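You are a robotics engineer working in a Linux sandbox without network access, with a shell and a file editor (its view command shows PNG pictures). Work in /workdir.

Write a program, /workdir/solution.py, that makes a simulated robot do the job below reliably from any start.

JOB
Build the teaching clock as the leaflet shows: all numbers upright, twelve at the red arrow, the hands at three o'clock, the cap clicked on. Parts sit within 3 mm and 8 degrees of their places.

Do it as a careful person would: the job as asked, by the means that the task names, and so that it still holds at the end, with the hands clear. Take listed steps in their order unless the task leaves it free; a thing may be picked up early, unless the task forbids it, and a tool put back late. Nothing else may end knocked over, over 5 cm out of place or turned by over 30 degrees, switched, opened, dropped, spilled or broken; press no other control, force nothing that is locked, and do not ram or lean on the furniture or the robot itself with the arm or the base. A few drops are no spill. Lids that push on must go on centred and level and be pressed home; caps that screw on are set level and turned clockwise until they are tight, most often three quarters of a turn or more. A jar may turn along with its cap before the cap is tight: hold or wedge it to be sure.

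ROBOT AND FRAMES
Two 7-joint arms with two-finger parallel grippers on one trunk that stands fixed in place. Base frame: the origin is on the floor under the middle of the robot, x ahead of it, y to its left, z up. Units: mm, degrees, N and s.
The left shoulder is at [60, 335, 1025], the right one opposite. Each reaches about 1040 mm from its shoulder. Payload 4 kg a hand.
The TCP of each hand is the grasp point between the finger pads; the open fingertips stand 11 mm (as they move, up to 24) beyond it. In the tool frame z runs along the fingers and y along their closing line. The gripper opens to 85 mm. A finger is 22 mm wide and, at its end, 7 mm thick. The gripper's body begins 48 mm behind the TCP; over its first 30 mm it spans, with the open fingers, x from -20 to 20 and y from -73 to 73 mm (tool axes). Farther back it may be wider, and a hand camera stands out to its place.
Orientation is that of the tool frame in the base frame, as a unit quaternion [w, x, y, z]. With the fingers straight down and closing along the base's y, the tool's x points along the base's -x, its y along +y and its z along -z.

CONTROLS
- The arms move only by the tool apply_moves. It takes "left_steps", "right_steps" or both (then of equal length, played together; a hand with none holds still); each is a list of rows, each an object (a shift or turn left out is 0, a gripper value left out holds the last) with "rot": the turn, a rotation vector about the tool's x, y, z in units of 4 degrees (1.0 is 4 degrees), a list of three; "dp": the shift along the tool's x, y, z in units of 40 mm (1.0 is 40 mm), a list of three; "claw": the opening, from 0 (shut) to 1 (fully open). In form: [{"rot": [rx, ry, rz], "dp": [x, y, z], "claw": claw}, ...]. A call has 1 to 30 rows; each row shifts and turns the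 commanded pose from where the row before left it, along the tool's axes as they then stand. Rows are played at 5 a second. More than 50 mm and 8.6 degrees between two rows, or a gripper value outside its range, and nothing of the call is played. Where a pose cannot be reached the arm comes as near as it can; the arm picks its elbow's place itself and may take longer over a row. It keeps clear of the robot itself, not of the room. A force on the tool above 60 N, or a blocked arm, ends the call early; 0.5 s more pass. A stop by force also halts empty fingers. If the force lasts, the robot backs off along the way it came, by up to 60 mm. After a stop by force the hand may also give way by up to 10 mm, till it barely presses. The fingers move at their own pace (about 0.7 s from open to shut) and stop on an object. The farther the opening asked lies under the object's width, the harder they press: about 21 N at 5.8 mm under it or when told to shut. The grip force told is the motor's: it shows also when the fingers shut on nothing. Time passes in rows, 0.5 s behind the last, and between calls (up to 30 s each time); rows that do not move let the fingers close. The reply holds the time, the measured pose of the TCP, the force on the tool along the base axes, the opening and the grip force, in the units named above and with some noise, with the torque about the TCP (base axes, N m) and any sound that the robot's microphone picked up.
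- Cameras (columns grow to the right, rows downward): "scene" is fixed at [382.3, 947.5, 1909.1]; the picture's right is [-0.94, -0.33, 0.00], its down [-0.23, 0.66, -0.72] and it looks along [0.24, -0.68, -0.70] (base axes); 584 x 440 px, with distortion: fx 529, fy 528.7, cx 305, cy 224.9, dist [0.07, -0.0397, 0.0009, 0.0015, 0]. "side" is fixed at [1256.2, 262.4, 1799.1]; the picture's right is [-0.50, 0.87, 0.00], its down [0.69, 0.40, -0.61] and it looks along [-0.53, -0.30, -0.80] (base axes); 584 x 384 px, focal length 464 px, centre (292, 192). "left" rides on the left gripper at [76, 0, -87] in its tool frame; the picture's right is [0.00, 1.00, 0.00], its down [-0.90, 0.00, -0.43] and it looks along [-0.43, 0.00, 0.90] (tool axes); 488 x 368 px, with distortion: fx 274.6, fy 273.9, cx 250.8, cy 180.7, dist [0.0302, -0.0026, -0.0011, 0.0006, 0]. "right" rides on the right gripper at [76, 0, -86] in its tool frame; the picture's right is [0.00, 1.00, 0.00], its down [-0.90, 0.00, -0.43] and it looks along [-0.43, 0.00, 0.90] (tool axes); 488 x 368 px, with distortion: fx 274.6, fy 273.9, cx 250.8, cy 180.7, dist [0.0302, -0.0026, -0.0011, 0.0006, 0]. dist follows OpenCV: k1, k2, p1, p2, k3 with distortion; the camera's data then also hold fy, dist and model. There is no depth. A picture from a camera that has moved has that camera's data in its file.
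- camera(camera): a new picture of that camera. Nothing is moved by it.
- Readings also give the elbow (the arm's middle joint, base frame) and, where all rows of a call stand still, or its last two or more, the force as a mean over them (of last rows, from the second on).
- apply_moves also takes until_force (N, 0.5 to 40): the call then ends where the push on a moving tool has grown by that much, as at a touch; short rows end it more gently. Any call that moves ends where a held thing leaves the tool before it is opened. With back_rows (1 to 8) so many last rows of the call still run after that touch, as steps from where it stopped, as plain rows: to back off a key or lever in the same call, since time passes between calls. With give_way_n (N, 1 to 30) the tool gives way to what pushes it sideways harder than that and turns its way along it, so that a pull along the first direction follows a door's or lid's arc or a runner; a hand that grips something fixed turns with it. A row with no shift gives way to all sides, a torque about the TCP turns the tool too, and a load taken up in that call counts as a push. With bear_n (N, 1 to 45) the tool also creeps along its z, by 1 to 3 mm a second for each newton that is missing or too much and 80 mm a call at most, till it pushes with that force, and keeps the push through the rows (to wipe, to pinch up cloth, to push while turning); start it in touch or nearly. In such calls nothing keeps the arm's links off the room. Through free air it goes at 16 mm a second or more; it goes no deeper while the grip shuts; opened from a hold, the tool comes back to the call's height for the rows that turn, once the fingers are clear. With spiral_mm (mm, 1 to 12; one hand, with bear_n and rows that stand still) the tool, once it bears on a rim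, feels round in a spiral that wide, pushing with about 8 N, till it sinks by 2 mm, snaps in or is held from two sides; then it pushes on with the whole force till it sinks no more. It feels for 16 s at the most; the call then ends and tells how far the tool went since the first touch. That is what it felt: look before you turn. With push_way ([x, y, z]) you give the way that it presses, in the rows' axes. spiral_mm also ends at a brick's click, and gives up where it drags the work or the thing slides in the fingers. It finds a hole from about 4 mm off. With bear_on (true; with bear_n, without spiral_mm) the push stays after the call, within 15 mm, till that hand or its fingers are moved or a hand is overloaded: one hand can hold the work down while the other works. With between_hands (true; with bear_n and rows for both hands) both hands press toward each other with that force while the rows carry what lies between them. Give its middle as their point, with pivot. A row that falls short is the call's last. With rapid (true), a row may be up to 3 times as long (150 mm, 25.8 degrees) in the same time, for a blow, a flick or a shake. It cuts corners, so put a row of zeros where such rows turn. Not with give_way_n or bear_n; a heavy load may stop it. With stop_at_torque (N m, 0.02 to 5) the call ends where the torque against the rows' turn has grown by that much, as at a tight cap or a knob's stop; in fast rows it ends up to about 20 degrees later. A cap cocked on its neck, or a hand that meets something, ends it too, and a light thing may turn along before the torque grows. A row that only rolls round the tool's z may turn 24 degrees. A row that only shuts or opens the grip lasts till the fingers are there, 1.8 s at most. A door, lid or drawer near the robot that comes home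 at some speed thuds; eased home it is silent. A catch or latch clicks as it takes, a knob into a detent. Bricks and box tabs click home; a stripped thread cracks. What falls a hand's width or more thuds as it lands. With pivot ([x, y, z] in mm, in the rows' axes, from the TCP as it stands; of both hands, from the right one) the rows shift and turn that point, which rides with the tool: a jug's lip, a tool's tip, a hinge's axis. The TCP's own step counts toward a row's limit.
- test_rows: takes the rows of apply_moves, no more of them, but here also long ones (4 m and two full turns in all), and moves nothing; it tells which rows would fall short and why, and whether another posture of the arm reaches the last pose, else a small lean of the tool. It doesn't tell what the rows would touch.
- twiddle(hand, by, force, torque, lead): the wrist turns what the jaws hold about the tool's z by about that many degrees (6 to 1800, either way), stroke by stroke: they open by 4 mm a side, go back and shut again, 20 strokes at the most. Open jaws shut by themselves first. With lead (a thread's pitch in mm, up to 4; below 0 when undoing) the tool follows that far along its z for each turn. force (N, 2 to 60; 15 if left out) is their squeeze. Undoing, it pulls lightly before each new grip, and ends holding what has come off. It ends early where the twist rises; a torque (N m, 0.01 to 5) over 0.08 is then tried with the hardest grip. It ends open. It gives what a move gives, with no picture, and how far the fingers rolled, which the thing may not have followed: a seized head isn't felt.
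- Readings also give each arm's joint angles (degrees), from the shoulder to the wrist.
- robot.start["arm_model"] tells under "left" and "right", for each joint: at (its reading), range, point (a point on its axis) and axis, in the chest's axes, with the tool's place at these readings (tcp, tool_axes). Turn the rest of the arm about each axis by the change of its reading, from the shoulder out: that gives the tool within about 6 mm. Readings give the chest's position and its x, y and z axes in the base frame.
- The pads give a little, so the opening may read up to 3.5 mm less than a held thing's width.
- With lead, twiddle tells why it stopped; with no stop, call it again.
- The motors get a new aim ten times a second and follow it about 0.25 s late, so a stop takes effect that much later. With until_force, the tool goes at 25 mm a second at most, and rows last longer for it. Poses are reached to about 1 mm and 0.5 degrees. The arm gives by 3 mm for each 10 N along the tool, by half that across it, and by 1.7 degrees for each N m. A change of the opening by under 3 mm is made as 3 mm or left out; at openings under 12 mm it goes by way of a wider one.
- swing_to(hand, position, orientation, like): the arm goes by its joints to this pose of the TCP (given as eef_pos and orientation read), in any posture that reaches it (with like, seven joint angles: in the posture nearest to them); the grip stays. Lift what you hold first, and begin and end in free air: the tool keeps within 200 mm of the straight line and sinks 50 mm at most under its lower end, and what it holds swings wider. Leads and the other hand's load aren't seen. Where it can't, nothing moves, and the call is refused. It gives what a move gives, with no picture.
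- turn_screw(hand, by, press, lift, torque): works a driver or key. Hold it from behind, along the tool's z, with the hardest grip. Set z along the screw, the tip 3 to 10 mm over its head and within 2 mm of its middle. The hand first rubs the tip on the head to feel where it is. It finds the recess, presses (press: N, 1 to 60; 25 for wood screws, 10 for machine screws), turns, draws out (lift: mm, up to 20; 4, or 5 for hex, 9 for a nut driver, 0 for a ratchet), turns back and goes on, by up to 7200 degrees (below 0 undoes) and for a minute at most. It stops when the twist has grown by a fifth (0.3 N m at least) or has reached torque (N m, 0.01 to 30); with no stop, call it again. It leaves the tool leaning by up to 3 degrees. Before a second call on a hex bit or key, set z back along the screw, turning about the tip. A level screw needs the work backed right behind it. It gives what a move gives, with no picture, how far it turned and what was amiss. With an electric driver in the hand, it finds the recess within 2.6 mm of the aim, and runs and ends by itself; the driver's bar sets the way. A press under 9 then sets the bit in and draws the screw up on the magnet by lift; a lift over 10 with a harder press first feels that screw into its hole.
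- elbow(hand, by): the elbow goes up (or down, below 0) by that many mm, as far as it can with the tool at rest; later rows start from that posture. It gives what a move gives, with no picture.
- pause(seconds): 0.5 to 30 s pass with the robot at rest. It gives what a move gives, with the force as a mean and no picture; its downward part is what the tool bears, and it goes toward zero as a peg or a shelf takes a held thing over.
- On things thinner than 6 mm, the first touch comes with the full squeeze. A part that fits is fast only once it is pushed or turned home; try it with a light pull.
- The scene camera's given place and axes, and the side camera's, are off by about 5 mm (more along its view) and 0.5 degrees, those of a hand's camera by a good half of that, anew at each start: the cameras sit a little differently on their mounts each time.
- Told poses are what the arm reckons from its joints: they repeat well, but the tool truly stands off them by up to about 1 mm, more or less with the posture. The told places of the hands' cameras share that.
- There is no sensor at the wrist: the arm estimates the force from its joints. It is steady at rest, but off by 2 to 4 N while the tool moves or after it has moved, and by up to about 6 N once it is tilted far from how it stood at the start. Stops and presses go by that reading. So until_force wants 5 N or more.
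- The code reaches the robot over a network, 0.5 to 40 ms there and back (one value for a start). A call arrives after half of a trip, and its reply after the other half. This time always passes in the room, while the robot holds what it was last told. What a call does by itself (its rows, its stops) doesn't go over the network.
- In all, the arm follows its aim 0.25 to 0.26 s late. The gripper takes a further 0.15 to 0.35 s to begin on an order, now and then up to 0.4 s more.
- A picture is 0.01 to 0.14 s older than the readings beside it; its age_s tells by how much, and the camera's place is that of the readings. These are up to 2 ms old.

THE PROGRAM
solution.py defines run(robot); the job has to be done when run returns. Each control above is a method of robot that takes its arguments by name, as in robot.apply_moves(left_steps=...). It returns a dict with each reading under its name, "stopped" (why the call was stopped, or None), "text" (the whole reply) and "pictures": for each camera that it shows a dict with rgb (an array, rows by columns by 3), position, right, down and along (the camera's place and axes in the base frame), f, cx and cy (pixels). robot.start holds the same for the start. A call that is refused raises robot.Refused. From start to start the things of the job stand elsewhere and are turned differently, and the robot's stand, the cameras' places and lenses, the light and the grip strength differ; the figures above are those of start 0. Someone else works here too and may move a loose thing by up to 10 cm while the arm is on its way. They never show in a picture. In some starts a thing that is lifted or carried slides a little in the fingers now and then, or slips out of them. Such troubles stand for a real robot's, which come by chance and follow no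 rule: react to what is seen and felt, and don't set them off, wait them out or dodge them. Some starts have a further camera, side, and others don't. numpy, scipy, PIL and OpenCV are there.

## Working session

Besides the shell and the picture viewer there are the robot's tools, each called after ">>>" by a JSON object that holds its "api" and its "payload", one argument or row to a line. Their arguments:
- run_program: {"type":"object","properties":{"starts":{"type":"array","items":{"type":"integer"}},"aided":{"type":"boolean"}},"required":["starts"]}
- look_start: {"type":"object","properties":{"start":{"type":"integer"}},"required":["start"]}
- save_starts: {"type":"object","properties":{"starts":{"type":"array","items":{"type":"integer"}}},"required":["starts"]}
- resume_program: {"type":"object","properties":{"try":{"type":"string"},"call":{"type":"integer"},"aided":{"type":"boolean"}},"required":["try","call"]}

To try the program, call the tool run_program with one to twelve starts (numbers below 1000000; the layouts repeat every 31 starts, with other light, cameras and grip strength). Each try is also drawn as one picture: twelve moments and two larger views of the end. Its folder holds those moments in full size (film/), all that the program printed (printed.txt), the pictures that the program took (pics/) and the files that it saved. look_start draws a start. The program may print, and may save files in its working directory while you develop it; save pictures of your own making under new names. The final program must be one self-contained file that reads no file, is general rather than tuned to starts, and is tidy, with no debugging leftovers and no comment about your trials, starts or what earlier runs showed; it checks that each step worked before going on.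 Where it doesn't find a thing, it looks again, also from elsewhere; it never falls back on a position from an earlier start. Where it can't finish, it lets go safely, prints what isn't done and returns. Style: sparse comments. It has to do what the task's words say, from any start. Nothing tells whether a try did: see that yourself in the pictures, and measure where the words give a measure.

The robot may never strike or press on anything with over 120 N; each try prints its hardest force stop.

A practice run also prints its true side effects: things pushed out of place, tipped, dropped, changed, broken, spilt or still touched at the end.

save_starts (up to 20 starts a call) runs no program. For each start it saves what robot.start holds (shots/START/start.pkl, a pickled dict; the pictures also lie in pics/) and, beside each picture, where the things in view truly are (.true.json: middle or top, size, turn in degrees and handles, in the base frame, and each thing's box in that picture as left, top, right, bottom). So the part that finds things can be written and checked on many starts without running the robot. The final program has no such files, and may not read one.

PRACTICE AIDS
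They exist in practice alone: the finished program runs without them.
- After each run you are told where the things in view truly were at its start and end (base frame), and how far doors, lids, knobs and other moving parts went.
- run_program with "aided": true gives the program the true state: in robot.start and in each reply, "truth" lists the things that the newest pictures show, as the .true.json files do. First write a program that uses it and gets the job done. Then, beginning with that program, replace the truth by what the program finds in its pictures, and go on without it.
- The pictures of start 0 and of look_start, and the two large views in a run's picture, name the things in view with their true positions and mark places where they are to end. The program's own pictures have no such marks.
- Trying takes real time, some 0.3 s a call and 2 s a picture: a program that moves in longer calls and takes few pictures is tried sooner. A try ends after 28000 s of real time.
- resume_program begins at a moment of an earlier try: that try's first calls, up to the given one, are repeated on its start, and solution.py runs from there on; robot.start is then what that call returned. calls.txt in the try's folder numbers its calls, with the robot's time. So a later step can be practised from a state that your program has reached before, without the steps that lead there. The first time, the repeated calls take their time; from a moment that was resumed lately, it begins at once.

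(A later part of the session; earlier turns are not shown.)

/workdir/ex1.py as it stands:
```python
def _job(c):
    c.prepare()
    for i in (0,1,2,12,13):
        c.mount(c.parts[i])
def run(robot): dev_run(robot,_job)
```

```bash
cd /workdir; ls; wc -l src/*.py dev.py ex1.py; cat runs/009_start0/dev.txt
```

```text
build.sh
clock.py
dev.py
ds.py
ex1.py
ex_base.py
ex_collect.py
geo1.py
geo2.py
geo3.py
lg.py
mont.py
pics
runs
shots
solution.py
src
start0
t1.py
t10.py
t2.py
t3.py
t4.py
t5.py
t6.py
t7.py
t8.py
t9.py
tmp
truthtab.py
  118 src/a_geom.py
   62 src/b_view.py
  150 src/c_dial.py
  162 src/d_parts.py
  209 src/e_see.py
  181 src/f_arm.py
  165 src/g_bench.py
   73 src/h_plan.py
  399 src/i_job.py
   45 dev.py
    5 ex1.py
 1569 total
[16 #8]   stop: stopped in row 12 (left hand): the force on the tool changed by as much as was asked; the commanded pose now l
[25 #13] calib left [666.1  48.3 870.7  -0.   -0.  -92.3] [-0.8 -0.9 -2.4 -0.2  0.1  0. ]
[45 #29]   stop: stopped in row 12 (right hand): the force on the tool changed by as much as was asked; the commanded pose now 
[54 #34] calib right [665.5  49.7 870.3  -0.   -0.  -92.7] [ 1.7  2.4 -7.1 -0.2  0.1 -0. ]
[63 #44] stock block 2 1.05 [678. 344. 869.] | block 1 0.91 [ 639. -120.  875.] | block 3 1.12 [ 559. -273.  865.] | hour hand 0.89 [766. 409. 866.] | block 6 0.90 [ 696. -291.  870.] | block 5 0.80 [543. 361. 861.] | block 4 0.89 [757. 290. 870.] | block 7 1.15 [587. 427. 873.] | block 8 1.15 [ 694. -218.  871.] | block 9 1.16 [794. 243. 870.] | block 12 0.73 [719. 209. 862.] | block 10 0.95 [ 634. -336.  870.] | block 11 0.78 [ 749. -336.  870.] | minute hand 0.92 [ 718. -153.  860.] | cap 0.59 [842.  78. 849.] | cap 0.99 [ 797. -279.  862.] | cap 0.84 [833. 177. 856.] | cap 0.45 [ 732. -319.  903.]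 | cap 1.13 [ 877. -806.  869.]
[88 #48] inspect block 1 0.85 1.11 True 0 [ 637.8 -120.8  871.8] tilt 0 ('red', array([ 639.5, -120.4,  874.6]))
[88 #48] PLAN block 1 right w28 tilt 0 lean 20->20 cost 2.0 tip [-0.   1.4  6.2] FINAL
[99 #58] held 0.65 [-1.   0.5 -0.4 -0.  -0.   0. ] open 28.10
[99 #58] face True [-0.  -0.3  0. ]
[101 #60] held 0.78 [-0.1  0.1  0.1 -0.  -0.   0. ] open 28.10
[104 #65]   stop: stopped in row 5 (right hand): the force on the tool changed by as much as was asked; the commanded pose now l
[105 #65] insert block 1 [0. 0. 0.] 10.43 [ 0.2 -0.1 10.4  0.  -0.1 -0.2]
[106 #67] held 0.70 [-0.2  0.1  0.1 -0.  -0.   0. ] open 28.10
[109 #72]   stop: stopped in row 5 (right hand): the force on the tool changed by as much as was asked; the commanded pose now l
[111 #72] insert block 1 [1.3 0.  0. ] 10.75 [ 0.2  0.5 10.7  0.2 -0.1 -0.3]
[112 #74] held 0.69 [-0.  -0.1  0.1 -0.  -0.   0. ] open 28.10
[116 #79] insert block 1 [-1.3 -0.   0. ] 1.56 [-1.4 -0.2  1.6 -0.1  0.2  0.1]
[128 #87] inspect block 2 0.80 1.06 True 0 [676.8 343.2 872.8] tilt 0 ('red', array([677.8, 343.6, 869.1]))
[128 #87] PLAN block 2 left w21 tilt 0 lean 20->20 cost 1.8 tip [ 0.  -1.4  5.8] FINAL
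[142 #98] held 0.70 [-0.1 -0.5  0.2  0.  -0.  -0. ] open 20.70
[142 #98] face True [ 0.2 -0.7  0.5]
[143 #100] held 0.70 [-0.2  0.1  0.2  0.  -0.  -0.1] open 20.70
[145 #103]   stop: stopped in row 5 (left hand): the force on the tool changed by as much as was asked; the commanded pose now li
[147 #103] insert block 2 [0. 0. 0.] 11.07 [-0.1  0.1 11.1 -0.1 -0.3 -0.3]
[147 #105] held 0.78 [-1.2  0.1  1.6  0.  -0.2 -0. ] open 20.70
[150 #110]   stop: stopped in row 5 (left hand): the force on the tool changed by as much as was asked; the commanded pose now li
[152 #110] insert block 2 [1.3 0.  0. ] 10.32 [ 0.7  0.3 10.3  0.1 -0.3  0.2]
[153 #112] held 0.76 [ 0.1 -0.  -0.1  0.   0.  -0. ] open 20.70
[156 #117]   stop: stopped in row 6 (left hand): the force on the tool changed by as much as was asked; the commanded pose now li
[158 #117] insert block 2 [-1.3 -0.   0. ] 8.55 [-0.9  0.8  8.6  0.1  0.   0.1]
[158 #119] held 0.76 [ 0.  -0.  -0.1 -0.   0.   0. ] open 20.70
[161 #124]   stop: stopped in row 5 (left hand): the force on the tool changed by as much as was asked; the commanded pose now li
[163 #124] insert block 2 [0.  1.3 0. ] 10.34 [ 0.3 -1.  10.3 -0.  -0.1  0. ]
[164 #126] held 0.75 [-0. -0. -0. -0.  0.  0.] open 20.70
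[167 #131]   stop: stopped in row 5 (left hand): the force on the tool changed by as much as was asked; the commanded pose now li
[169 #131] insert block 2 [ 0.  -1.3  0. ] 7.95 [-0.9  1.7  7.9  0.1  0.   0. ]
[170 #133] held 0.72 [-0.  -0.1 -0.   0.   0.  -0. ] open 20.70
[172 #138]   stop: stopped in row 6 (left hand): the force on the tool changed by as much as was asked; the commanded pose now li
[174 #138] insert block 2 [2.6 0.  0. ] 10.85 [ 3.6 -0.4 10.9 -0.3 -0.4  0.1]
[175 #140] held 0.74 [ 0.1  0.1 -0.1  0.   0.  -0. ] open 20.70
[180 #145] insert block 2 [-2.6 -0.   0. ] 1.26 [-2.2  0.8  1.3  0.1  0.   0.1]
[188 #151] inspect block 3 0.74 0.94 True 0 [ 559.5 -272.9  870.5] tilt 30 ('red', array([ 559.1, -272.9,  865.3]))
[188 #151] PLAN block 3 left w26 tilt 30 lean 36->10 cost 3.2 tip [ 0.  -0.7  3.9] FINAL
[199 #161] held 0.52 [-0.3 -0.2  0.  -0.   0.   0.1] open 26.90
[199 #161] face True [-0.3 -0.  -0. ]
[202 #163] held 0.53 [-0.2  0.1  0.1 -0.   0.   0.2] open 26.90
[205 #168]   stop: stopped in row 5 (left hand): the force on the tool changed by as much as was asked; the commanded pose now li
[206 #168] insert block 3 [0. 0. 0.] 12.68 [-0.6 -0.2 12.7  0.1 -0.2 -0.1]
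[207 #170] held 0.54 [-0.1  0.   0.  -0.   0.   0.2] open 26.90
[211 #175]   stop: stopped in row 5 (left hand): the force on the tool changed by as much as was asked; the commanded pose now li
[212 #175] insert block 3 [1.3 0.  0. ] 12.62 [ 1.2 -1.1 12.6  0.4  0.   0.1]
[213 #177] held 0.68 [-5.1 -1.   6.7 -0.1  9.8  0.2] open 26.50
[218 #180]   stop: stopped in row 10 (left hand): the force on the tool changed by as much as was asked; the commanded pose now l
[223 #182] PRINT The block 3 needs another try: its place is out of reach.
[229 #186] inspect block 3 0.76 0.96 True 0 [ 559.3 -271.   870. ] tilt 31 ('red', array([ 560.3, -267.1,  862.7]))
[229 #186] PLAN block 3 left w26 tilt 31 lean 37->10 cost 3.4 tip [ 0.  -0.7  3.9] FINAL
[242 #197] held 0.47 [-0.9 -0.2 -0.2 -0.  -0.   0.1] open 27.30
[242 #197] face True [ 0.1  0.  -0. ]
[243 #199] held 0.50 [-0.3  0.  -0.  -0.  -0.   0.2] open 27.30
[244 #202]   stop: stopped in row 4 (left hand): the force on the tool changed by as much as was asked; the commanded pose now li
[246 #202] insert block 3 [0. 0. 0.] 11.39 [-0.2  0.6 11.4  0.   0.1  0.1]
[247 #204] held 0.54 [-0.2  0.  -0.  -0.  -0.   0.2] open 26.90
[248 #207]   stop: stopped in row 5 (left hand): the force on the tool changed by as much as was asked; the commanded pose now li
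[250 #207] insert block 3 [1.3 0.  0. ] 11.26 [ 0.8 -0.9 11.3 -0.1  0.2  0.3]
[250 #209] held 0.64 [-0.4 -0.1 -0.1 -0.  -0.   0.2] open 26.90
[254 #214]   stop: stopped in row 5 (left hand): the force on the tool changed by as much as was asked; the commanded pose now li
[255 #214] insert block 3 [-1.3 -0.   0. ] 11.24 [-1.2  0.1 11.2  0.   0.2 -0.2]
[256 #216] held 0.64 [-0.  -0.   0.  -0.  -0.   0.2] open 26.90
[259 #221]   stop: stopped in row 5 (left hand): the force on the tool changed by as much as was asked; the commanded pose now li
[261 #221] insert block 3 [0.  1.3 0. ] 11.30 [ 0.2 -1.1 11.3 -0.2  0.2  0.1]
[262 #223] held 0.68 [-0.   0.2  0.  -0.  -0.   0.2] open 26.90
[266 #228] insert block 3 [ 0.  -1.3  0. ] 2.56 [-0.3  2.2  2.6 -0.2  0.  -0.1]
[278 #235] inspect hour hand 0.83 0.83 True 0 [766.  407.8 865.9] tilt 0 ('red', array([776.7, 412.5, 866.4]))
[278 #235] PLAN hour hand left w24 tilt 0 lean 10->10 cost 1.4 tip [ 0.  0. -1.] FINAL
[280 #237] PRINT The hour hand needs another try: it no longer lies where it was seen.
[286 #241] inspect None ('red', array([776.9, 411.5, 865.9]))
[315 #265] stock hour hand 0.84 [723. 324. 863.] | block 6 1.00 [ 697. -293.  870.] | block 5 0.86 [543. 362. 859.] | block 4 0.93 [757. 290. 870.] | block 7 1.12 [586. 426. 874.] | block 8 1.15 [ 693. -218.  869.] | block 9 1.19 [794. 242. 873.] | block 10 1.00 [ 634. -338.  866.] | block 11 0.76 [721. 208. 870.] | block 11 0.72 [ 752. -340.  866.] | minute hand 0.91 [ 719. -155.  860.] | cap 0.97 [ 796. -280.  864.] | cap 0.57 [ 781. -606.  873.] | cap 0.66 [ 983. -707.  866.] | cap 0.72 [ 872. -802.  869.]
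[334 #271] inspect hour hand 0.81 0.81 True 0 [722.8 323.7 865.9] tilt 0 ('red', array([734.7, 324.5, 863.2]))
[334 #271] PLAN hour hand left w24 tilt 0 lean 0->0 cost 0.9 tip [ 0.  0. -3.] FINAL
[346 #281] held 0.72 [ 0.2 -0.4  0.3 -0.   0.   0. ] open 24.20
[346 #281] face True [-0.8 -0.3  0.1]
[347 #283] held 0.70 [ 0.1 -0.   0.1 -0.  -0.   0. ] open 24.20
[353 #288] insert hour hand [0. 0. 0.] 1.11 [-0.2 -0.2  1.1  0.1 -0.2  0. ]
[362 #294] inspect minute hand 0.93 0.93 True 0 [ 718.3 -156.3  865.3] tilt 0 ('blue', array([ 741.8, -153.6,  860. ]))
[362 #294] PLAN minute hand right w24 tilt 0 lean 10->10 cost 1.1 tip [ 0.  0. -2.] FINAL
[380 #305] held 0.55 [-1.   1.4  2.4  0.1 22.5  1.7] open 22.20
[380 #305] face True [-0.4  0.3 -0.5]
[384 #309]   stop: stopped in row 10 (right hand): the force on the tool changed by as much as was asked; the commanded pose now 
[389 #311] PRINT The minute hand needs another try: its place is out of reach.
[394 #315] inspect minute hand 0.90 0.90 True 0 [ 719.  -156.3  864.8] tilt 0 ('blue', array([ 739.7, -158.7,  871. ]))
[394 #315] PLAN minute hand right w24 tilt 0 lean 10->10 cost 1.3 tip [ 0.  0. -2.] FINAL
[403 #322] held 0.76 [-1.3  0.9  1.4 -0.7  0.6  3.8] open 22.60
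[403 #322] face True [-0.   0.3  0. ]
[404 #325] held 0.81 [-0.  -0.3  0.1 -0.1  0.   0.5] open 22.60
[408 #330]   stop: stopped in row 5 (right hand): the force on the tool changed by as much as was asked; the commanded pose now l
[409 #330] insert minute hand [0. 0. 0.] 21.12 [-0.3  0.8 21.1  0.1 -0.2 -0. ]
[410 #332] held 0.80 [-0.1  0.1  0.  -0.1  0.   0.6] open 22.60
[413 #337]   stop: stopped in row 5 (right hand): the force on the tool changed by as much as was asked; the commanded pose now l
[414 #337] insert minute hand [1.3 0.  0. ] 21.19 [ 1.4  0.2 21.2 -0.  -0.3 -0.1]
[415 #339] held 0.83 [ 0.   0.   0.  -0.  -0.   0.1] open 22.60
[418 #344]   stop: stopped in row 5 (right hand): the force on the tool changed by as much as was asked; the commanded pose now l
[420 #344] insert minute hand [-1.3 -0.   0. ] 20.67 [-1.3  0.2 20.7  0.1 -0.2  0.2]
[420 #346] held 0.81 [-0.  -0.  -0.1 -0.  -0.   0.2] open 22.60
[426 #351] insert minute hand [0.  1.3 0. ] -1.28 [-0.5 -0.9 -1.3 -0.1  0.2  0.2]
[428 #353] END real 544
```

```bash
cd /workdir; cat src/a_geom.py src/b_view.py src/c_dial.py
```

```text
"""Builds the teaching clock in the leaflet's order: blocks 1 to 12, hour hand, minute hand, cap.

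Poses are 4 x 4 matrices in the base frame; lengths are in mm and angles in degrees.
"""
import cv2
import numpy as np
from scipy.optimize import least_squares
from scipy.spatial import ConvexHull
from scipy.spatial.transform import Rotation

UP = np.array([0.0, 0.0, 1.0])
DOWNWARD = np.diag([1.0, -1.0, -1.0])

# The clock face. Its frame lies on the dial, with y toward twelve.
BENCH_HEIGHT = 850.0
FACE_RADIUS, FACE_HEIGHT, DIAL_RADIUS = 124.0, 21.0, 73.2
POCKET_RING, POCKET_DEPTH = 95.0, 12.0
AXLE_RADIUS, AXLE_HEIGHT = 4.0, 34.5
BOARD_SIZE, BOARD_HEIGHT = np.array([226.0, 262.0]), 9.0

# The hand: how far the fingertips stand beyond the TCP, the full opening, and the opening beyond a part's width.
FINGERTIP, FULL_OPENING = 24.0, 85.0
LEEWAY = 11.0


class Trouble(Exception):
    """A step did not work out."""


class Lost(Trouble):
    """A part is nowhere to be seen."""


# ---------------------------------------------------------------- geometry

def norm(v):
    return np.linalg.norm(v, axis=-1)


def unit(v):
    return v / np.maximum(norm(v), 1e-9)[..., None]


def dot(a, b):
    return (a * b).sum(-1)


def wrap(angle):
    return (angle + 180) % 360 - 180


def angle_between(a, b):
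    return np.degrees(np.arccos(np.clip(dot(unit(a), unit(b)), -1, 1)))


def rotation(vector):
    vector = np.asarray(vector, float)
    matrix = Rotation.from_rotvec(vector.reshape(-1, 3), degrees=True).as_matrix()
    return matrix.reshape(vector.shape[:-1] + (3, 3))


def rotvec(matrix):
    return Rotation.from_matrix(matrix).as_rotvec(degrees=True)


def yawed(angle):
    return rotation(np.multiply.outer(angle, UP))


def frame(R=np.eye(3), p=(0, 0, 0)):
    p = np.asarray(p, float)
    T = np.zeros(np.broadcast_shapes(R.shape[:-2], p.shape[:-1]) + (4, 4))
    T[..., :3, :3], T[..., :3, 3], T[..., 3, 3] = R, p, 1
    return T


def inverse(T):
    return np.linalg.inv(T)


def origin(T):
    return T[..., :3, 3]


def carry(T, points):
    return points @ np.swapaxes(T[..., :3, :3], -1, -2) + T[..., None, :3, 3]


def shifted(T, by):
    return frame(T[..., :3, :3], origin(T) + by)


def nudged(T, step):
    """T shifted by step[:3] and turned about its own origin by step[3:]."""
    return frame(rotation(step[..., 3:]) @ T[..., :3, :3], origin(T) + step[..., :3])


def offset(T, reference):
    """The step that nudges the reference onto T."""
    turn = rotvec(T[..., :3, :3] @ np.swapaxes(reference[..., :3, :3], -1, -2))
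    return np.concatenate([origin(T) - origin(reference), turn], -1)


def aligning(a, b):
    """The least rotation that takes direction a to direction b."""
    return rotation(unit(np.cross(a, b) + [1e-7, 0, 0]) * angle_between(a, b)[..., None])


def polar(radius, angle, z=0.0):
    """Points at a clockwise angle from the y axis."""
    a = np.radians(angle)
    return np.stack(np.broadcast_arrays(radius * np.sin(a), radius * np.cos(a), z), -1)


def lattice(*axes):
    return np.stack(np.meshgrid(*axes, indexing="ij"), -1).astype(float)


# ---------------------------------------------------------------- pictures

class Lens:
    """A camera's calibration: the error of its told pose, in its own frame."""

    def __init__(self):
        self.error = np.eye(4)


class View:
    """A picture with its distortion taken out."""

    def __init__(self, picture, lens):
        self.lens = lens
        self.focal, self.centre = picture["f"], np.array([picture["cx"], picture["cy"]])
        self.size = picture["rgb"].shape[1::-1]
        ideal = np.array([[self.focal, 0, picture["cx"]], [0, self.focal, picture["cy"]], [0, 0, 1]])
        real = ideal.copy()
        real[1, 1] = picture.get("fy", self.focal)
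        distortion = np.array(picture.get("dist", np.zeros(5)), float)
        maps = cv2.initUndistortRectifyMap(real, distortion, None, ideal, self.size, cv2.CV_32FC1)
        self.rgb = cv2.remap(picture["rgb"].astype(np.float32), *maps, cv2.INTER_CUBIC,
                             borderMode=cv2.BORDER_REPLICATE).clip(1, 255)
        axes = np.column_stack([picture[k] for k in ("right", "down", "along")])
        self.told = frame(Rotation.from_matrix(axes).as_matrix(), picture["position"])
        self.masks = colour_masks(self.rgb)

    @property
    def pose(self):
        return self.told @ self.lens.error

    @property
    def eye(self):
        return origin(self.pose)

    def project(self, points):
        pose = self.pose
        local = (points - origin(pose)) @ pose[:3, :3]
        return local[..., :2] / np.maximum(local[..., 2:], 1e-3) * self.focal + self.centre

    def rays(self, pixels):
        flat = (np.asarray(pixels, float) - self.centre) / self.focal
        return np.concatenate([flat, np.ones_like(flat[..., :1])], -1)

    def ground(self, pixels, height):
        """Where the pixels' rays meet a level plane."""
        rays = self.rays(pixels) @ self.pose[:3, :3].T
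        return self.eye + rays * ((height - self.eye[2]) / np.minimum(rays[..., 2:], -1e-3))

    def colours(self, points):
        return sample(self.rgb, self.project(points))


def sample(image, pixels):
    """Bilinear values of an image; not a number outside it."""
    flat = np.clip(pixels, -9, 9999).reshape(-1, 2).astype(np.float32)
    padded = np.zeros((-(-max(len(flat), 1) // 1024) * 1024, 2), np.float32)
    padded[:len(flat)] = flat
    values = cv2.remap(image, padded.reshape(-1, 1024, 2), None, cv2.INTER_LINEAR, borderValue=(np.nan,) * 4)
    return values.reshape(len(padded), -1)[:len(flat)].reshape(pixels.shape[:-1] + image.shape[2:])


# ---------------------------------------------------------------- the clock face in pictures

def rough_face(view, height, slack=6.0, usual_turn=None):
    """Looks for a white disc in a wooden ring and for its red arrow; gives the face's pose or None."""
    below = view.ground([view.centre], height)[0]
    reach = np.arange(-330, 331, 3)
    points = lattice(reach, reach, [0])[:, :, 0] + below
    rgb = view.colours(points)
    seen = np.isfinite(rgb[..., 0]).astype(np.float32)
    white = np.nan_to_num(rgb.min(-1)) / np.percentile(view.rgb.min(-1), 99)
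    radius = norm(lattice(*[np.arange(-120, 121, 3)] * 2))
    means = []
    for inner, outer in ((10, 45), (52, 69), (78, 118)):
        ring = ((radius > inner) & (radius < outer)).astype(np.float32)
        share, total = (cv2.filter2D(a, -1, ring / ring.sum(), borderType=cv2.BORDER_CONSTANT)
                        for a in (seen, white.astype(np.float32)))
        means.append(np.where(share > 0.7, total / np.maximum(share, 0.1), np.nan))
    score = np.nan_to_num(means[1] - means[2]) * (means[0] > 0.6)
    for _ in range(3):
        peak = np.unravel_index(score.argmax(), score.shape)
        if score[peak] < 0.15:
            break
        centre = points[peak]
        score[norm(points - centre) < 60] = 0
        centre = centre_dial(view, centre)
        turn = arrow_turn(view, centre)
        turn = usual_turn if turn is None else turn
        face = None if turn is None else locate_face(view, frame(turn, centre), slack, enough=50)
        if face is not None:
            return face
    return None


def arrow_turn(view, centre):
    """The turn of the face that the red arrow gives: a red patch on the dial with no red around it."""
    angles = np.arange(0, 360, 1.0)
    rgb = view.colours(centre + polar(np.array([52, 55, 61, 63, 65, 67, 76, 79]), angles[:, None]))
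    red = np.nan_to_num((rgb[..., 0] - 1.6 * rgb[..., 1]) / (rgb[..., 0] + 20) * 5).clip(0, 1)
    arrow, beyond = (sum(np.roll(red[:, rings].mean(1), k) for k in range(-4, 5))
                     for rings in ([2, 3, 4, 5], [0, 1, 6, 7]))
    score = arrow - 2 * beyond - np.roll(arrow, 11) - np.roll(arrow, -11)
    if score.max() < 2:
        return None
    near = score.argmax() + np.arange(-7, 8)
    return yawed(-np.average(near, weights=red[near % 360, 2:6].sum(1)))


def centre_dial(view, centre):
    """Moves a rough middle of the dial to that of the circle where white turns to wood."""
    angles, radii = np.arange(0, 360, 4.0), np.arange(60, 88, 0.5)
    for _ in range(3):
        blue = view.colours(centre + polar(radii, angles[:, None]))[..., 2]
        fall = np.nan_to_num(blue[:, :-6] - blue[:, 6:])
        clear = fall.max(1) > 0.5 * np.percentile(fall.max(1), 80)
        radius, ways = radii[fall.argmax(1) + 3][clear], polar(1, angles[clear])[:, :2]
        if clear.sum() > 20:
            fit = least_squares(lambda x: ways @ x[:2] + x[2] - radius, [0, 0, DIAL_RADIUS], loss="cauchy")
            centre = centre + np.r_[fit.x[:2], 0]
    return centre


def dial_marks(view, face):
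    """Pixels on the dial's rim and on its minute ticks, with the ticks' angles."""
    angles, across = np.arange(3, 360, 6.0), np.linspace(-4, 4, 33)
    rgb = np.nan_to_num(view.colours(carry(face, polar(DIAL_RADIUS + across, angles[:, None]))))
    white, wood = rgb[:, :4].mean(1), rgb[:, -4:].mean(1)
    share = (rgb[..., 2] - wood[:, 2:]) / np.maximum(white - wood, 1)[:, 2:]
    radius = DIAL_RADIUS - 4.125 + 0.25 * share.sum(1)
    good = ((white[:, 2] > 1.25 * wood[:, 2] + 5) & (white[:, 2] > 0.7 * white[:, 2].max())
            & (wood[:, 0] > 0.45 * white[:, 0]) & (wood[:, 1] > 0.55 * wood[:, 0])
            & (abs(radius - DIAL_RADIUS) < 3.2) & (rgb.min((1, 2)) > 0))
    rim = view.project(carry(face, polar(radius, angles)))[good]

    angles, across = np.arange(6, 360, 6.0), np.linspace(-2.6, 2.6, 27)
    strips = polar(np.linspace(66.5, 70, 6), (angles[:, None] + across)[..., None])
    rgb = np.nan_to_num(view.colours(carry(face, strips))).mean(2)
    grey = rgb[..., :2].mean(-1)
    paper = np.maximum(grey[:, :3].mean(1), grey[:, -3:].mean(1))
    ink = paper[:, None] - grey
    ink = (ink - 0.3 * ink.max(1, keepdims=True)).clip(1e-6)
    middle = (ink * across).sum(1) / ink.sum(1)
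    good = ((np.minimum(grey[:, 0], grey[:, -1]) > 0.85 * paper) & (ink.max(1) > 0.025 * paper)
            & (rgb[:, [0, -1], 2].min(1) > 0.7 * rgb[..., 2].max()))
    ticks = view.project(carry(face, polar(68.25, angles + middle)))[good]
    return rim, ticks, angles[good]


def dial_errors(view, face, marks):
    """How far, in pixels, the marks lie from where that pose of the face puts them."""
    rim, ticks, angles = marks
    camera = inverse(face) @ view.pose
    rays = view.rays(np.vstack([rim, ticks])) @ camera[:3, :3].T
    depth = -camera[2, 3] / rays[:, 2]
    points = origin(camera) + rays * depth[:, None]
    radial = norm(points[:len(rim)]) - DIAL_RADIUS
    sideways = dot(points[len(rim):], polar(1, angles + 90))
    return np.concatenate([radial, sideways]) * view.focal / depth


def locate_face(view, guess, slack=0.8, enough=24):
    """Refines the face's pose from one picture; slack is the doubt about its height."""
    def level(x):
        return nudged(guess, np.r_[x[:3], 0, 0, x[3]])

    def errors(x):
        return np.r_[dial_errors(view, level(x), marks), x[2] / slack, 0.02 * x]

    x = np.zeros(4)
    for _ in range(5):
        marks = dial_marks(view, level(x))
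        if len(marks[0]) < 6:
            return None
        x, before = least_squares(errors, x, loss="cauchy", f_scale=0.5).x, x
        if norm(x - before) < 0.1:
            break
    fitting = abs(errors(x)[:-5]) < 0.8
    if fitting.sum() < max(enough, 0.7 * len(fitting)) or fitting[len(marks[0]):].sum() < 8:
        return None
    return level(x)


def calibrate(lens, views, face, height=None):
    """Solves for the error of the camera's mount and for the face's pose from several pictures."""
    marks = []
    for view in views:
        seen = locate_face(view, face, slack=4.0)
        if seen is None:
            seen = rough_face(view, face[2, 3])
        if seen is not None:
            marks.append((view, dial_marks(view, seen)))
    if len(marks) < 3:
        raise Trouble("the dial is not seen well enough to calibrate the camera")

    def posed(x):
        lens.error = nudged(np.eye(4), x[:6])
        return nudged(face, np.r_[x[6:9], 0, 0, x[9]])

    def errors(x):
        pose = posed(x)
        touched = 0 if height is None else 30 * (pose[2, 3] - height)
        fits = [dial_errors(view, pose, m) for view, m in marks]
        return np.concatenate([np.tanh(np.concatenate(fits) / 3) * 3, x[:3] / 2, x[3:6] * 5, [touched]])

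    start = np.r_[offset(lens.error, np.eye(4)), np.zeros(4)]
    fit = least_squares(errors, start)
    if np.median(abs(fit.fun)) > 0.6:
        raise Trouble("the pictures of the dial do not agree")
    return posed(fit.x)
```

```bash
cd /workdir; cat src/d_parts.py src/e_see.py
```

```text
# ---------------------------------------------------------------- the parts

COLOURS = ("red", "yellow", "green", "blue", "black")
DIGITS = """
..++##++.. ...++#+... ..++##++.. ...+##++.. .....+##+. .+#####++. ...+###+.. .+######+. ...++++... ...++++...
.+######.. ..+####... .+######+. .+######+. ....+###+. .########. ..######+. +########+ .+######+. ..#####+..
.+##++##+. .+#####... .###++###. .###++###. ....####+. .###+++++. .+###+##+. .+++++###+ .###++###. .#######+.
.##+..###. .##+##+... .##+..+##. .##+..+##. ...+####+. .##+...... .###..+++. ......+##. .##+..+##. .##+..###.
+##+..+##. .+..##+... .++...+##. ..+...+##. ..+##+##+. .##+...... .##+...... ......##+. .##+..+##. +##...+##.
+##+..+##+ ....##+... ......###. ......###. ..+#++##+. .###+##+.. +##+++++.. .....+##.. .###..###. +##...+##+
+##+..+##+ ....###... .....+##+. ....+###+. .+##.+##+. .#######+. +#######+. ....+##+.. .+######+. +##+..+##+
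+##+..+##+ ....###... ....+###.. ...+###+.. .+#+..##+. .########. +###++###. ....+##... .+######+. .###++###+
+##+..+##+ ....###... ...+###... ....++##+. +##+.+##+. .+++..+##+ +##+..+##+ ...+##+... .+##++##+. .+#######+
+##+..+##+ ....###... ..+###.... ......+##+ +##++####+ ......+##+ +##+..+##+ ...+##.... .##+..+##+ ..++#++##+
+##+..+##. ....###... .+###..... .++....##+ ########## ......+##+ +##+..+##+ ...###.... +##+..+##+ ......+##.
.##+.+###. ....###... .###+..... +##+..+##+ ++++#####+ +##+..+##+ .###..+##+ ...##+.... +##+..+##+ .++...+##.
.+######+. ..++###++. +####++++. .###++###. .....+##+. .###++###. .+#######. ..+##+.... .###++###. .###++##+.
..+####+.. .########+ +########+ .+######+. ......##+. .+######+. ..+#####+. ..+##+.... .+######+. .+#####+..
...++++... .+#######+ +#######+. ..++##++.. ......+++. ..+####+.. ...++#++.. ..+#+..... ..+####+.. ..+###+...
"""


def slab(outline, low, high):
    return np.vstack([np.c_[outline, np.full(len(outline), z)] for z in (low, high)])


def circle(radius, corners=24):
    return polar(radius, np.arange(corners) * 360 / corners)[:, :2]


def oblong(x, y):
    return np.array([[x, y], [x, -y], [-x, -y], [-x, y]], float)


def filled(piece, step):
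    """Points throughout a convex piece."""
    points = lattice(*[np.linspace(low, high, int((high - low) / step) + 2)
                       for low, high in zip(piece.min(0), piece.max(0))]).reshape(-1, 3)
    planes = ConvexHull(piece).equations
    return np.vstack([piece, points[(points @ planes[:, :3].T + planes[:, 3] < 0.01).all(1)]])


class Part:
    """A part's shape as convex pieces; z is up and y toward twelve when it sits in the clock.

    Twins are turns that keep the shape and only move the mark; spins change nothing at all.
    It stands on any of its bases, and goes home to its seat by a straight stroke from above.
    """

    twins = spins = np.eye(3)[None]
    bases = [-UP]
    mark = None

    def __init__(self, name, colour, pieces, seat, stroke):
        self.name, self.colour, self.pieces, self.seat, self.stroke = name, colour, pieces, seat, stroke
        self.corners = np.vstack(pieces)
        self.middle = (self.corners.min(0) + self.corners.max(0)) / 2
        self.points = np.vstack([filled(piece, 4) for piece in pieces])
        self.grasps, self.widths, self.risks = np.zeros((0, 4, 4)), np.zeros(0), np.zeros(0)

    def add_grasps(self, closing, width, flat, heights, backs=(0,), risk=0.0):
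        """Tool poses round one closing line, with the fingertips ending near the part's axis.

        Flat gives the half sizes of the faces that the pads meet.
        """
        upward = UP if abs(closing[2]) < 0.5 else polar(1, 0)
        across = np.cross(upward, closing)
        turns = rotation(np.outer(np.arange(0, 360, 10), closing)) @ np.column_stack([across, closing, -upward])
        grasps = np.concatenate([frame(turns, height * upward - (FINGERTIP + back) * turns[:, :, 2])
                                 for height in heights for back in backs])
        patch = lattice(*[np.linspace(-half, half, 12) for half in flat]).reshape(-1, 2) @ [across, upward]
        x, _, z = np.moveaxis(carry(inverse(grasps), patch), -1, 0)
        area = ((abs(x) < 10.5) & (z < FINGERTIP - 0.5)).mean(1) * 4 * max(flat[0], 10) * flat[1]
        x, y, z = np.moveaxis(carry(inverse(grasps), self.points), -1, 0)
        fouled = (abs(x) < 12.5) & (abs(y) > width / 2 + 0.5) & (z < FINGERTIP + 1.2) | (z < -25)
        good = (area > 70) & ~fouled.any(1)
        self.grasps = np.concatenate([self.grasps, grasps[good]])
        self.widths = np.r_[self.widths, np.full(good.sum(), width)]
        self.risks = np.r_[self.risks, risk + (110 / area[good]) ** 2]

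    def levelled(self, pose):
        """The pose turned the least way to rest on a face, and the angle of that turn."""
        bases = pose[:3, :3] @ np.hstack(self.twins @ np.transpose(self.bases))
        lowest = bases[:, bases[2].argmin()]
        return frame(aligning(lowest, -UP) @ pose[:3, :3], origin(pose)), angle_between(lowest, -UP)


class Block(Part):
    def __init__(self, number):
        hexagon = number % 3 == 1
        if hexagon:
            outline, foot, top = (circle(16.1 - inset, 6) for inset in (0, 2.3, 1.1))
            sides, group = polar(1, np.arange(30, 360, 60)), "D6"
        else:
            x, y, group = (10.5, 16, "D2") if number % 3 == 2 else (13, 13, "O")
            outline, foot, top = (oblong(x - inset, y - inset) for inset in (0, 2, 1))
            sides = polar(1, np.arange(0, 360, 90))
        body = np.vstack([slab(outline, -11, 12), slab(foot, -13, -11), slab(top, 12, 13)])
        seat = frame(p=polar(POCKET_RING, 30 * number, 13 - POCKET_DEPTH))
        colour = COLOURS[(number - 1) // 3]
        super().__init__(f"block {number}", colour, [body], seat, POCKET_DEPTH)
        self.twins, self.bases = Rotation.create_group(group).as_matrix(), [-UP, *sides]

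        halves = (outline @ sides[:, :2].T).max(0)
        points = lattice(np.arange(-8.25, 8.3, 0.75), np.arange(-11.25, 11.3, 0.75), [13]).reshape(-1, 3)
        points = points[(points @ sides.T < halves - 2).all(1)]
        ink = sample(numeral(number), points[:, :2] * [10, -10] + 119.5)
        self.mark = points, -ink if colour == "yellow" else ink

        heights, backs = np.arange(-4, 11, 2), (-4, 0, 4)
        for side, half, other in zip(sides, halves, np.roll(halves, 1)):
            self.add_grasps(side, 2 * half, (8 if hexagon else other, 12), heights, backs)
        for corner in polar(1, np.arange(0, 360, 60)) if hexagon else []:
            self.add_grasps(corner, 32, (2, 12), heights, backs, risk=1.5)
        for end in (UP, -UP):
            self.add_grasps(end, 26, (9.5, 11), (-3, 0, 3), backs)


class Pointer(Part):
    def __init__(self, name, colour, length, half, tail, angle, level):
        blade = np.array([[0, length], [half, length - 14], [half, 0], [-half, 0], [-half, length - 14]])
        pieces = [slab(circle(12), -6, 6), slab(blade, -3, -2.5), slab(oblong(tail, 11.5) - [0, 11.5], -3, -2.5)]
        super().__init__(name, colour, pieces, frame(yawed(-angle), UP * (level + 6)), AXLE_HEIGHT - level)
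        for closing in polar(1, np.arange(0, 360, 15)):
            self.add_grasps(closing, 24, (2, 6), np.arange(-4, 3, 1), risk=0.5 * closing[1] ** 2)


class Cap(Part):
    twins, spins = np.array([np.eye(3), DOWNWARD]), yawed(np.arange(0, 360, 15))
    bases = [-UP, polar(1, 0), polar(1, 180)]

    def __init__(self):
        body = np.vstack([slab(circle(10), -8, 5.5), slab(circle(6), 6, 7.2), slab(circle(2), 6, 8)])
        super().__init__("cap", "black", [body], frame(p=UP * 33), AXLE_HEIGHT - 25)
        points = polar(np.array([[1], [2.5], [6], [7.5]]), np.arange(0, 360, 20), -8).reshape(-1, 3)
        self.mark = points, 1.0 * (norm(points[:, :2]) > AXLE_RADIUS)
        for closing in polar(1, np.array([90, 270])):
            self.add_grasps(closing, 20, (2, 7), np.arange(-6, 5, 1.5), (-5, -2.5, 0, 2.5))

    def levelled(self, pose):
        axis = pose[:3, 2]
        level = unit(axis * ([0, 0, 1] if abs(axis[2]) > 0.7 else [1, 1, 0]))
        return frame(aligning(axis, level) @ pose[:3, :3], origin(pose)), angle_between(axis, level) / 3


def numeral(number):
    """An underlined number as it is printed on a block, at ten pixels to the mm."""
    font = np.float32([[".+#".index(c) for c in row] for row in DIGITS.split()]).reshape(15, 10, 10)
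    glyphs = np.hstack([font[:, int(digit)] for digit in str(number)])
    width, height = (120, 156) if number < 10 else (176, 114)
    top, left = 106 - height // 2, 120 - width // 2
    ink = np.zeros((240, 240), np.float32)
    ink[top:top + height, left:left + width] = cv2.resize(glyphs, (width, height))
    ink[200:218, 55:185] = 2
    return cv2.GaussianBlur(ink, (0, 0), 6)


def all_parts():
    hands = [Pointer("hour hand", "red", 46, 8, 8, 90, 0), Pointer("minute hand", "blue", 69, 5.3, 7, 0, 12)]
    return [Block(number) for number in range(1, 13)] + hands + [Cap()]


# ---------------------------------------------------------------- the parts in pictures

COMPASS = polar(1, np.arange(0, 360, 11.25))[:, :2]


def colour_masks(rgb):
    """Sorts the pixels by their colour as against the wood's."""
    logs = np.log(cv2.GaussianBlur(rgb, (0, 0), 0.7) + 4)
    red, blue = logs[..., 0] - logs[..., 1], logs[..., 2] - logs[..., 1]
    woody = (red > 0.1) & (red < 0.5) & (blue < -0.2) & (blue > -0.7) & (logs[..., 1] > 4.2)
    wood = np.median(logs[woody], 0) if woody.sum() > 500 else np.log([175, 135, 90])
    red, blue, light = red - wood[0] + wood[1], blue - wood[2] + wood[1], logs[..., 0] - wood[0]
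    warmth = blue + 2 * red
    return {"red": (red > 0.2) & ((warmth > 1.05) | (warmth > 0.6) & (light > -0.15)),
            "yellow": (warmth < -0.24) & (blue < -0.1) & (red > -0.17),
            "green": (warmth < -0.3) & (red < -0.17) & (blue < 0.25),
            "blue": ((blue > 0.55) | (blue > 0.4) & (red < -0.36)) & (warmth > -0.6),
            "black": (light < -0.35) & (blue < 0.6) & (abs(warmth) < 0.35) & (blue - 0.35 * light > 0.38),
            "wood": (abs(warmth) < 0.2) & (blue < 0.17) & (blue > -0.5) & (light > -0.9)}


class Blob:
    """A patch of one colour in a view."""

    def __init__(self, view, outline):
        self.view, self.hull = view, cv2.convexHull(outline)[:, 0]
        moments = cv2.moments(self.hull)
        self.middle = np.array([moments["m10"], moments["m01"]]) / moments["m00"]
        self.extent = (self.hull @ COMPASS.T).max(0) + 0.5
        self.ray = unit(view.pose[:3, :3] @ view.rays(self.middle))
        self.spot = view.ground(self.middle, BENCH_HEIGHT + 20)
        self.area = moments["m00"] * (dot(self.spot - view.eye, view.pose[:3, 2]) / view.focal) ** 2
        self.whole = (self.hull.min() > 1 and (self.hull < np.subtract(view.size, 2)).all()
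                      and not view.hidden[self.hull[:, 1], self.hull[:, 0]].any())


def blobs(view, colour):
    mask = cv2.morphologyEx(view.masks[colour].astype(np.uint8), cv2.MORPH_CLOSE, np.ones((3, 3)))
    if colour == "black":
        mask = cv2.morphologyEx(mask, cv2.MORPH_OPEN, np.ones((5, 5)))
    outlines = cv2.findContours(mask, cv2.RETR_EXTERNAL, cv2.CHAIN_APPROX_SIMPLE)[0]
    found = [Blob(view, outline) for outline in outlines if cv2.contourArea(outline) > 60]
    least, most = (200, 750) if colour == "black" else (400, 3000)
    return [blob for blob in found if blob.whole and least < blob.area < most]


def meeting(patches):
    """Where the rays through the blobs meet."""
    level = 0.01 * np.outer(UP, UP)
    across = np.array([np.eye(3) - np.outer(blob.ray, blob.ray) for blob in patches])
    pulls = sum(a @ blob.view.eye for a, blob in zip(across, patches))
    return np.linalg.solve(across.sum(0) + level, pulls + level @ UP * (BENCH_HEIGHT + 20))


def pixel_motion(view, points, centre, normals):
    """The points' places along the normals in the picture, and their change with a step of the part."""
    pose = view.pose
    local = (points - origin(pose)) @ pose[:3, :3]
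    slope = dot(local[..., :2], normals) / local[..., 2]
    way = np.concatenate([np.broadcast_to(normals, local[..., :2].shape), -slope[..., None]], -1) @ pose[:3, :3].T
    way *= view.focal / local[..., 2:]
    change = np.concatenate([way, np.radians(np.cross(points - centre, way))], -1)
    return slope * view.focal + normals @ view.centre, change


def rough_poses(part, patches):
    """The few poses, out of many first guesses, whose outlines best fill the blobs."""
    standing = np.array([aligning(base, -UP) for base in part.bases[:3]])
    turns = (yawed(np.arange(0, 360, 30))[:, None] @ standing).reshape(-1, 3, 3)
    turns = np.concatenate([turns, Rotation.random(30, random_state=0).as_matrix()])
    poses = frame(turns, meeting(patches) - turns @ part.middle)
    for softness in np.geomspace(6, 1, 14):
        corners, errors, changes = carry(poses, part.corners), [], []
        for blob in patches:
            outermost = (blob.view.project(corners) @ COMPASS.T).argmax(1)
            points = np.take_along_axis(corners, outermost[..., None], 1)
            place, change = pixel_motion(blob.view, points, origin(poses)[:, None], COMPASS)
            errors.append(blob.extent - place)
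            changes.append(change)
        errors, changes = np.concatenate(errors, 1), np.concatenate(changes, 1)
        errors -= np.median(errors, 1, keepdims=True).clip(-1.2, 0.6)
        weighted = np.swapaxes(changes / (1 + (errors[..., None] / softness) ** 2), 1, 2)
        steps = np.linalg.solve(weighted @ changes + 0.15 * np.eye(6), weighted @ errors[..., None])
        poses = nudged(poses, steps[..., 0])
    misfit, chosen = np.log1p(errors ** 2).mean(1), []
    for pose in poses[misfit.argsort()][:np.sum(misfit < misfit.min() + 0.5)]:
        if all(norm(offset(other @ frame(part.twins), pose)).min() > 12 for other in chosen):
            chosen.append(pose)
    return chosen[:3]


def outline_points(part, pose, view):
    """Points on the part's outline in a view, in its own frame, with the outward normals in the picture."""
    flats = [view.project(carry(pose, piece)).astype(np.float32) for piece in part.pieces]
    rings = [cv2.convexHull(flat, returnPoints=False)[:, 0] for flat in flats]
    points, normals = [], []
    for piece, flat, ring in zip(part.pieces, flats, rings):
        others = [f[r] for f, r in zip(flats, rings) if f is not flat]
        for a, b in zip(ring, np.roll(ring, -1)):
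            edge = flat[b] - flat[a]
            count = min(int(norm(edge) / 2.5 + 0.4), 60)
            for share in (np.arange(count) + 0.5) / max(count, 1):
                pixel = tuple(map(float, flat[a] + share * edge))
                if all(cv2.pointPolygonTest(other, pixel, True) < -2.5 for other in others):
                    points.append(piece[a] + share * (piece[b] - piece[a]))
                    normals.append(unit(np.array([edge[1], -edge[0]])))
    return np.reshape(points, (-1, 3)), np.reshape(normals, (-1, 2))


def find_edges(view, colour, pixels, normals, search):
    """How far out along each normal the colour ends; not a number where no clear edge is near."""
    steps = np.arange(-search - 2, search + 2.1, 0.5)
    strips = pixels[:, None] + steps[:, None] * normals[:, None]
    if colour == "black":
        inside = -2 * np.log(sample(view.rgb, strips)[..., 0] + 10)
    else:
        inside = sample(view.masks[colour].astype(np.float32), strips)
    fall = np.nan_to_num(inside[:, :-8] + inside[:, 2:-6] - inside[:, 6:-2] - inside[:, 8:])
    best = (fall - 0.03 * abs(steps[4:-4])).argmax(1)
    shift, clear = steps[4:-4][best], fall[np.arange(len(best)), best] > 1.3
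    across = np.arange(-3, 3.1, 0.5)
    for _ in range(2):
        strips = pixels[:, None] + (shift[:, None] + across)[..., None] * normals[:, None]
        rgb = sample(view.rgb, strips) ** 2 / 255
        inner, outer = rgb[:, :2].mean(1, keepdims=True), rgb[:, -2:].mean(1, keepdims=True)
        share = dot(rgb - outer, inner - outer) / (dot(inner - outer, inner - outer) + 1)
        shift = shift + np.nan_to_num(0.5 * share.clip(0, 1).sum(1) - 3.25)
    return np.where(clear & (norm(inner - outer)[:, 0] > 8), shift, np.nan)


def refine(part, guess, views, doubt=(9, 9, 9, 30, 30, 30), axes=np.eye(3)):
    """Fits the outline to the edges in the views. Doubt is that of the guess, along and about the axes.

    Gives the pose and the share of the outline that lies on an edge.
    """
    trust = np.kron(np.eye(2), axes) / np.asarray(doubt, float)
    trust, pose = trust @ trust.T, guess
    for search in (10, 7, 5, 3, 3, 2):
        errors, changes = [], []
        for view in views:
            points, normals = outline_points(part, pose, view)
            points = carry(pose, points)
            errors.append(find_edges(view, part.colour, view.project(points), normals, search))
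            changes.append(pixel_motion(view, points, origin(pose), normals)[1])
        errors, changes = np.nan_to_num(np.concatenate(errors), nan=99), np.concatenate(changes)
        weighted = changes.T / (1 + (errors / (0.3 * search)) ** 2) * (errors < 99)
        pull = weighted @ errors - trust @ offset(pose, guess)
        pose = nudged(pose, np.linalg.solve(weighted @ changes + trust, pull))
    return pose, np.exp(-errors ** 2 / 2).sum() / max(len(errors), 1)


def facing(part, poses, eyes):
    """The cosine of the angle at which the marked face is seen."""
    middle = part.mark[0].mean(0)
    return dot(poses[..., :3, :3] @ unit(middle), unit(eyes - carry(poses, middle[None])[..., 0, :]))


def legibility(part, poses, views):
    """How well the mark shows at each pose, and how squarely its face was seen."""
    points, ink = part.mark
    shifts = lattice(*[np.linspace(-1.2, 1.2, 5)] * 2, [0]).reshape(-1, 1, 1, 3)
    wanted, total, weight = unit(ink - ink.mean()), 0, 0
    for view in views:
        grey = view.colours(carry(poses, points + shifts))[..., int(part.colour == "red")]
        grey = grey / grey.mean(-1, keepdims=True) - 1
        match = (grey @ wanted / np.hypot(norm(grey), 0.06 * len(ink) ** 0.5)).max(0)
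        shown = (facing(part, poses, view.eye) - 0.15).clip(0) * np.isfinite(match)
        total, weight = total + shown * np.nan_to_num(match), weight + shown
    return total / (weight + 0.03), weight


def settle(part, guess, views):
    """Refines a pose, taking it as resting on a face where that fits about as well."""
    pose, fit = refine(part, guess, views)
    level, tilt = part.levelled(pose)
    if tilt < 10:
        level, level_fit = refine(part, level, views, (9, 9, 9, 0.001, 0.001, 30))
        if level_fit > fit - 0.06 or tilt < 3.5:
            return level, level_fit + 0.04
    return pose, fit


class Sighting:
    """A part's pose as the views show it. Until its mark is read, it may be any of the open twins."""

    def __init__(self, part, guess, views):
        self.part, self.read, self.open = part, True, []
        self.pose, self.fit = settle(part, guess, views)
        self.score = self.fit
        if part.mark is not None:
            twins = self.pose @ frame(part.twins)
            if isinstance(part, Cap):
                twins[1] = settle(part, twins[1], views)[0]
            match, shown = legibility(part, twins, views)
            self.read = match.max() > max(0.68, np.sort(match)[-2] + 0.06)
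            odds = match if self.read else match - 2 * shown * (match < 0.5) - 0.02 * abs(twins[:, 2, 2])
            self.pose, self.fit = settle(part, twins[odds.argmax()], views)
            self.open = [] if self.read else twins[(shown < 0.25) | (match > 0.5)]
            self.score = self.fit + (0.4 * max(match.max() - 0.3, 0) if self.read or len(self.open) else -0.2)


def identify(parts, patches, views):
    """The likeliest sighting of the blobs, with the scores of all the parts that they might be."""
    sightings = [Sighting(part, pose, views) for part in parts for pose in rough_poses(part, patches)]
    best = max(sightings, key=lambda sighting: sighting.score)
    best.scores = {part: max(s.score for s in sightings if s.part is part) for part in parts}
    return best
```

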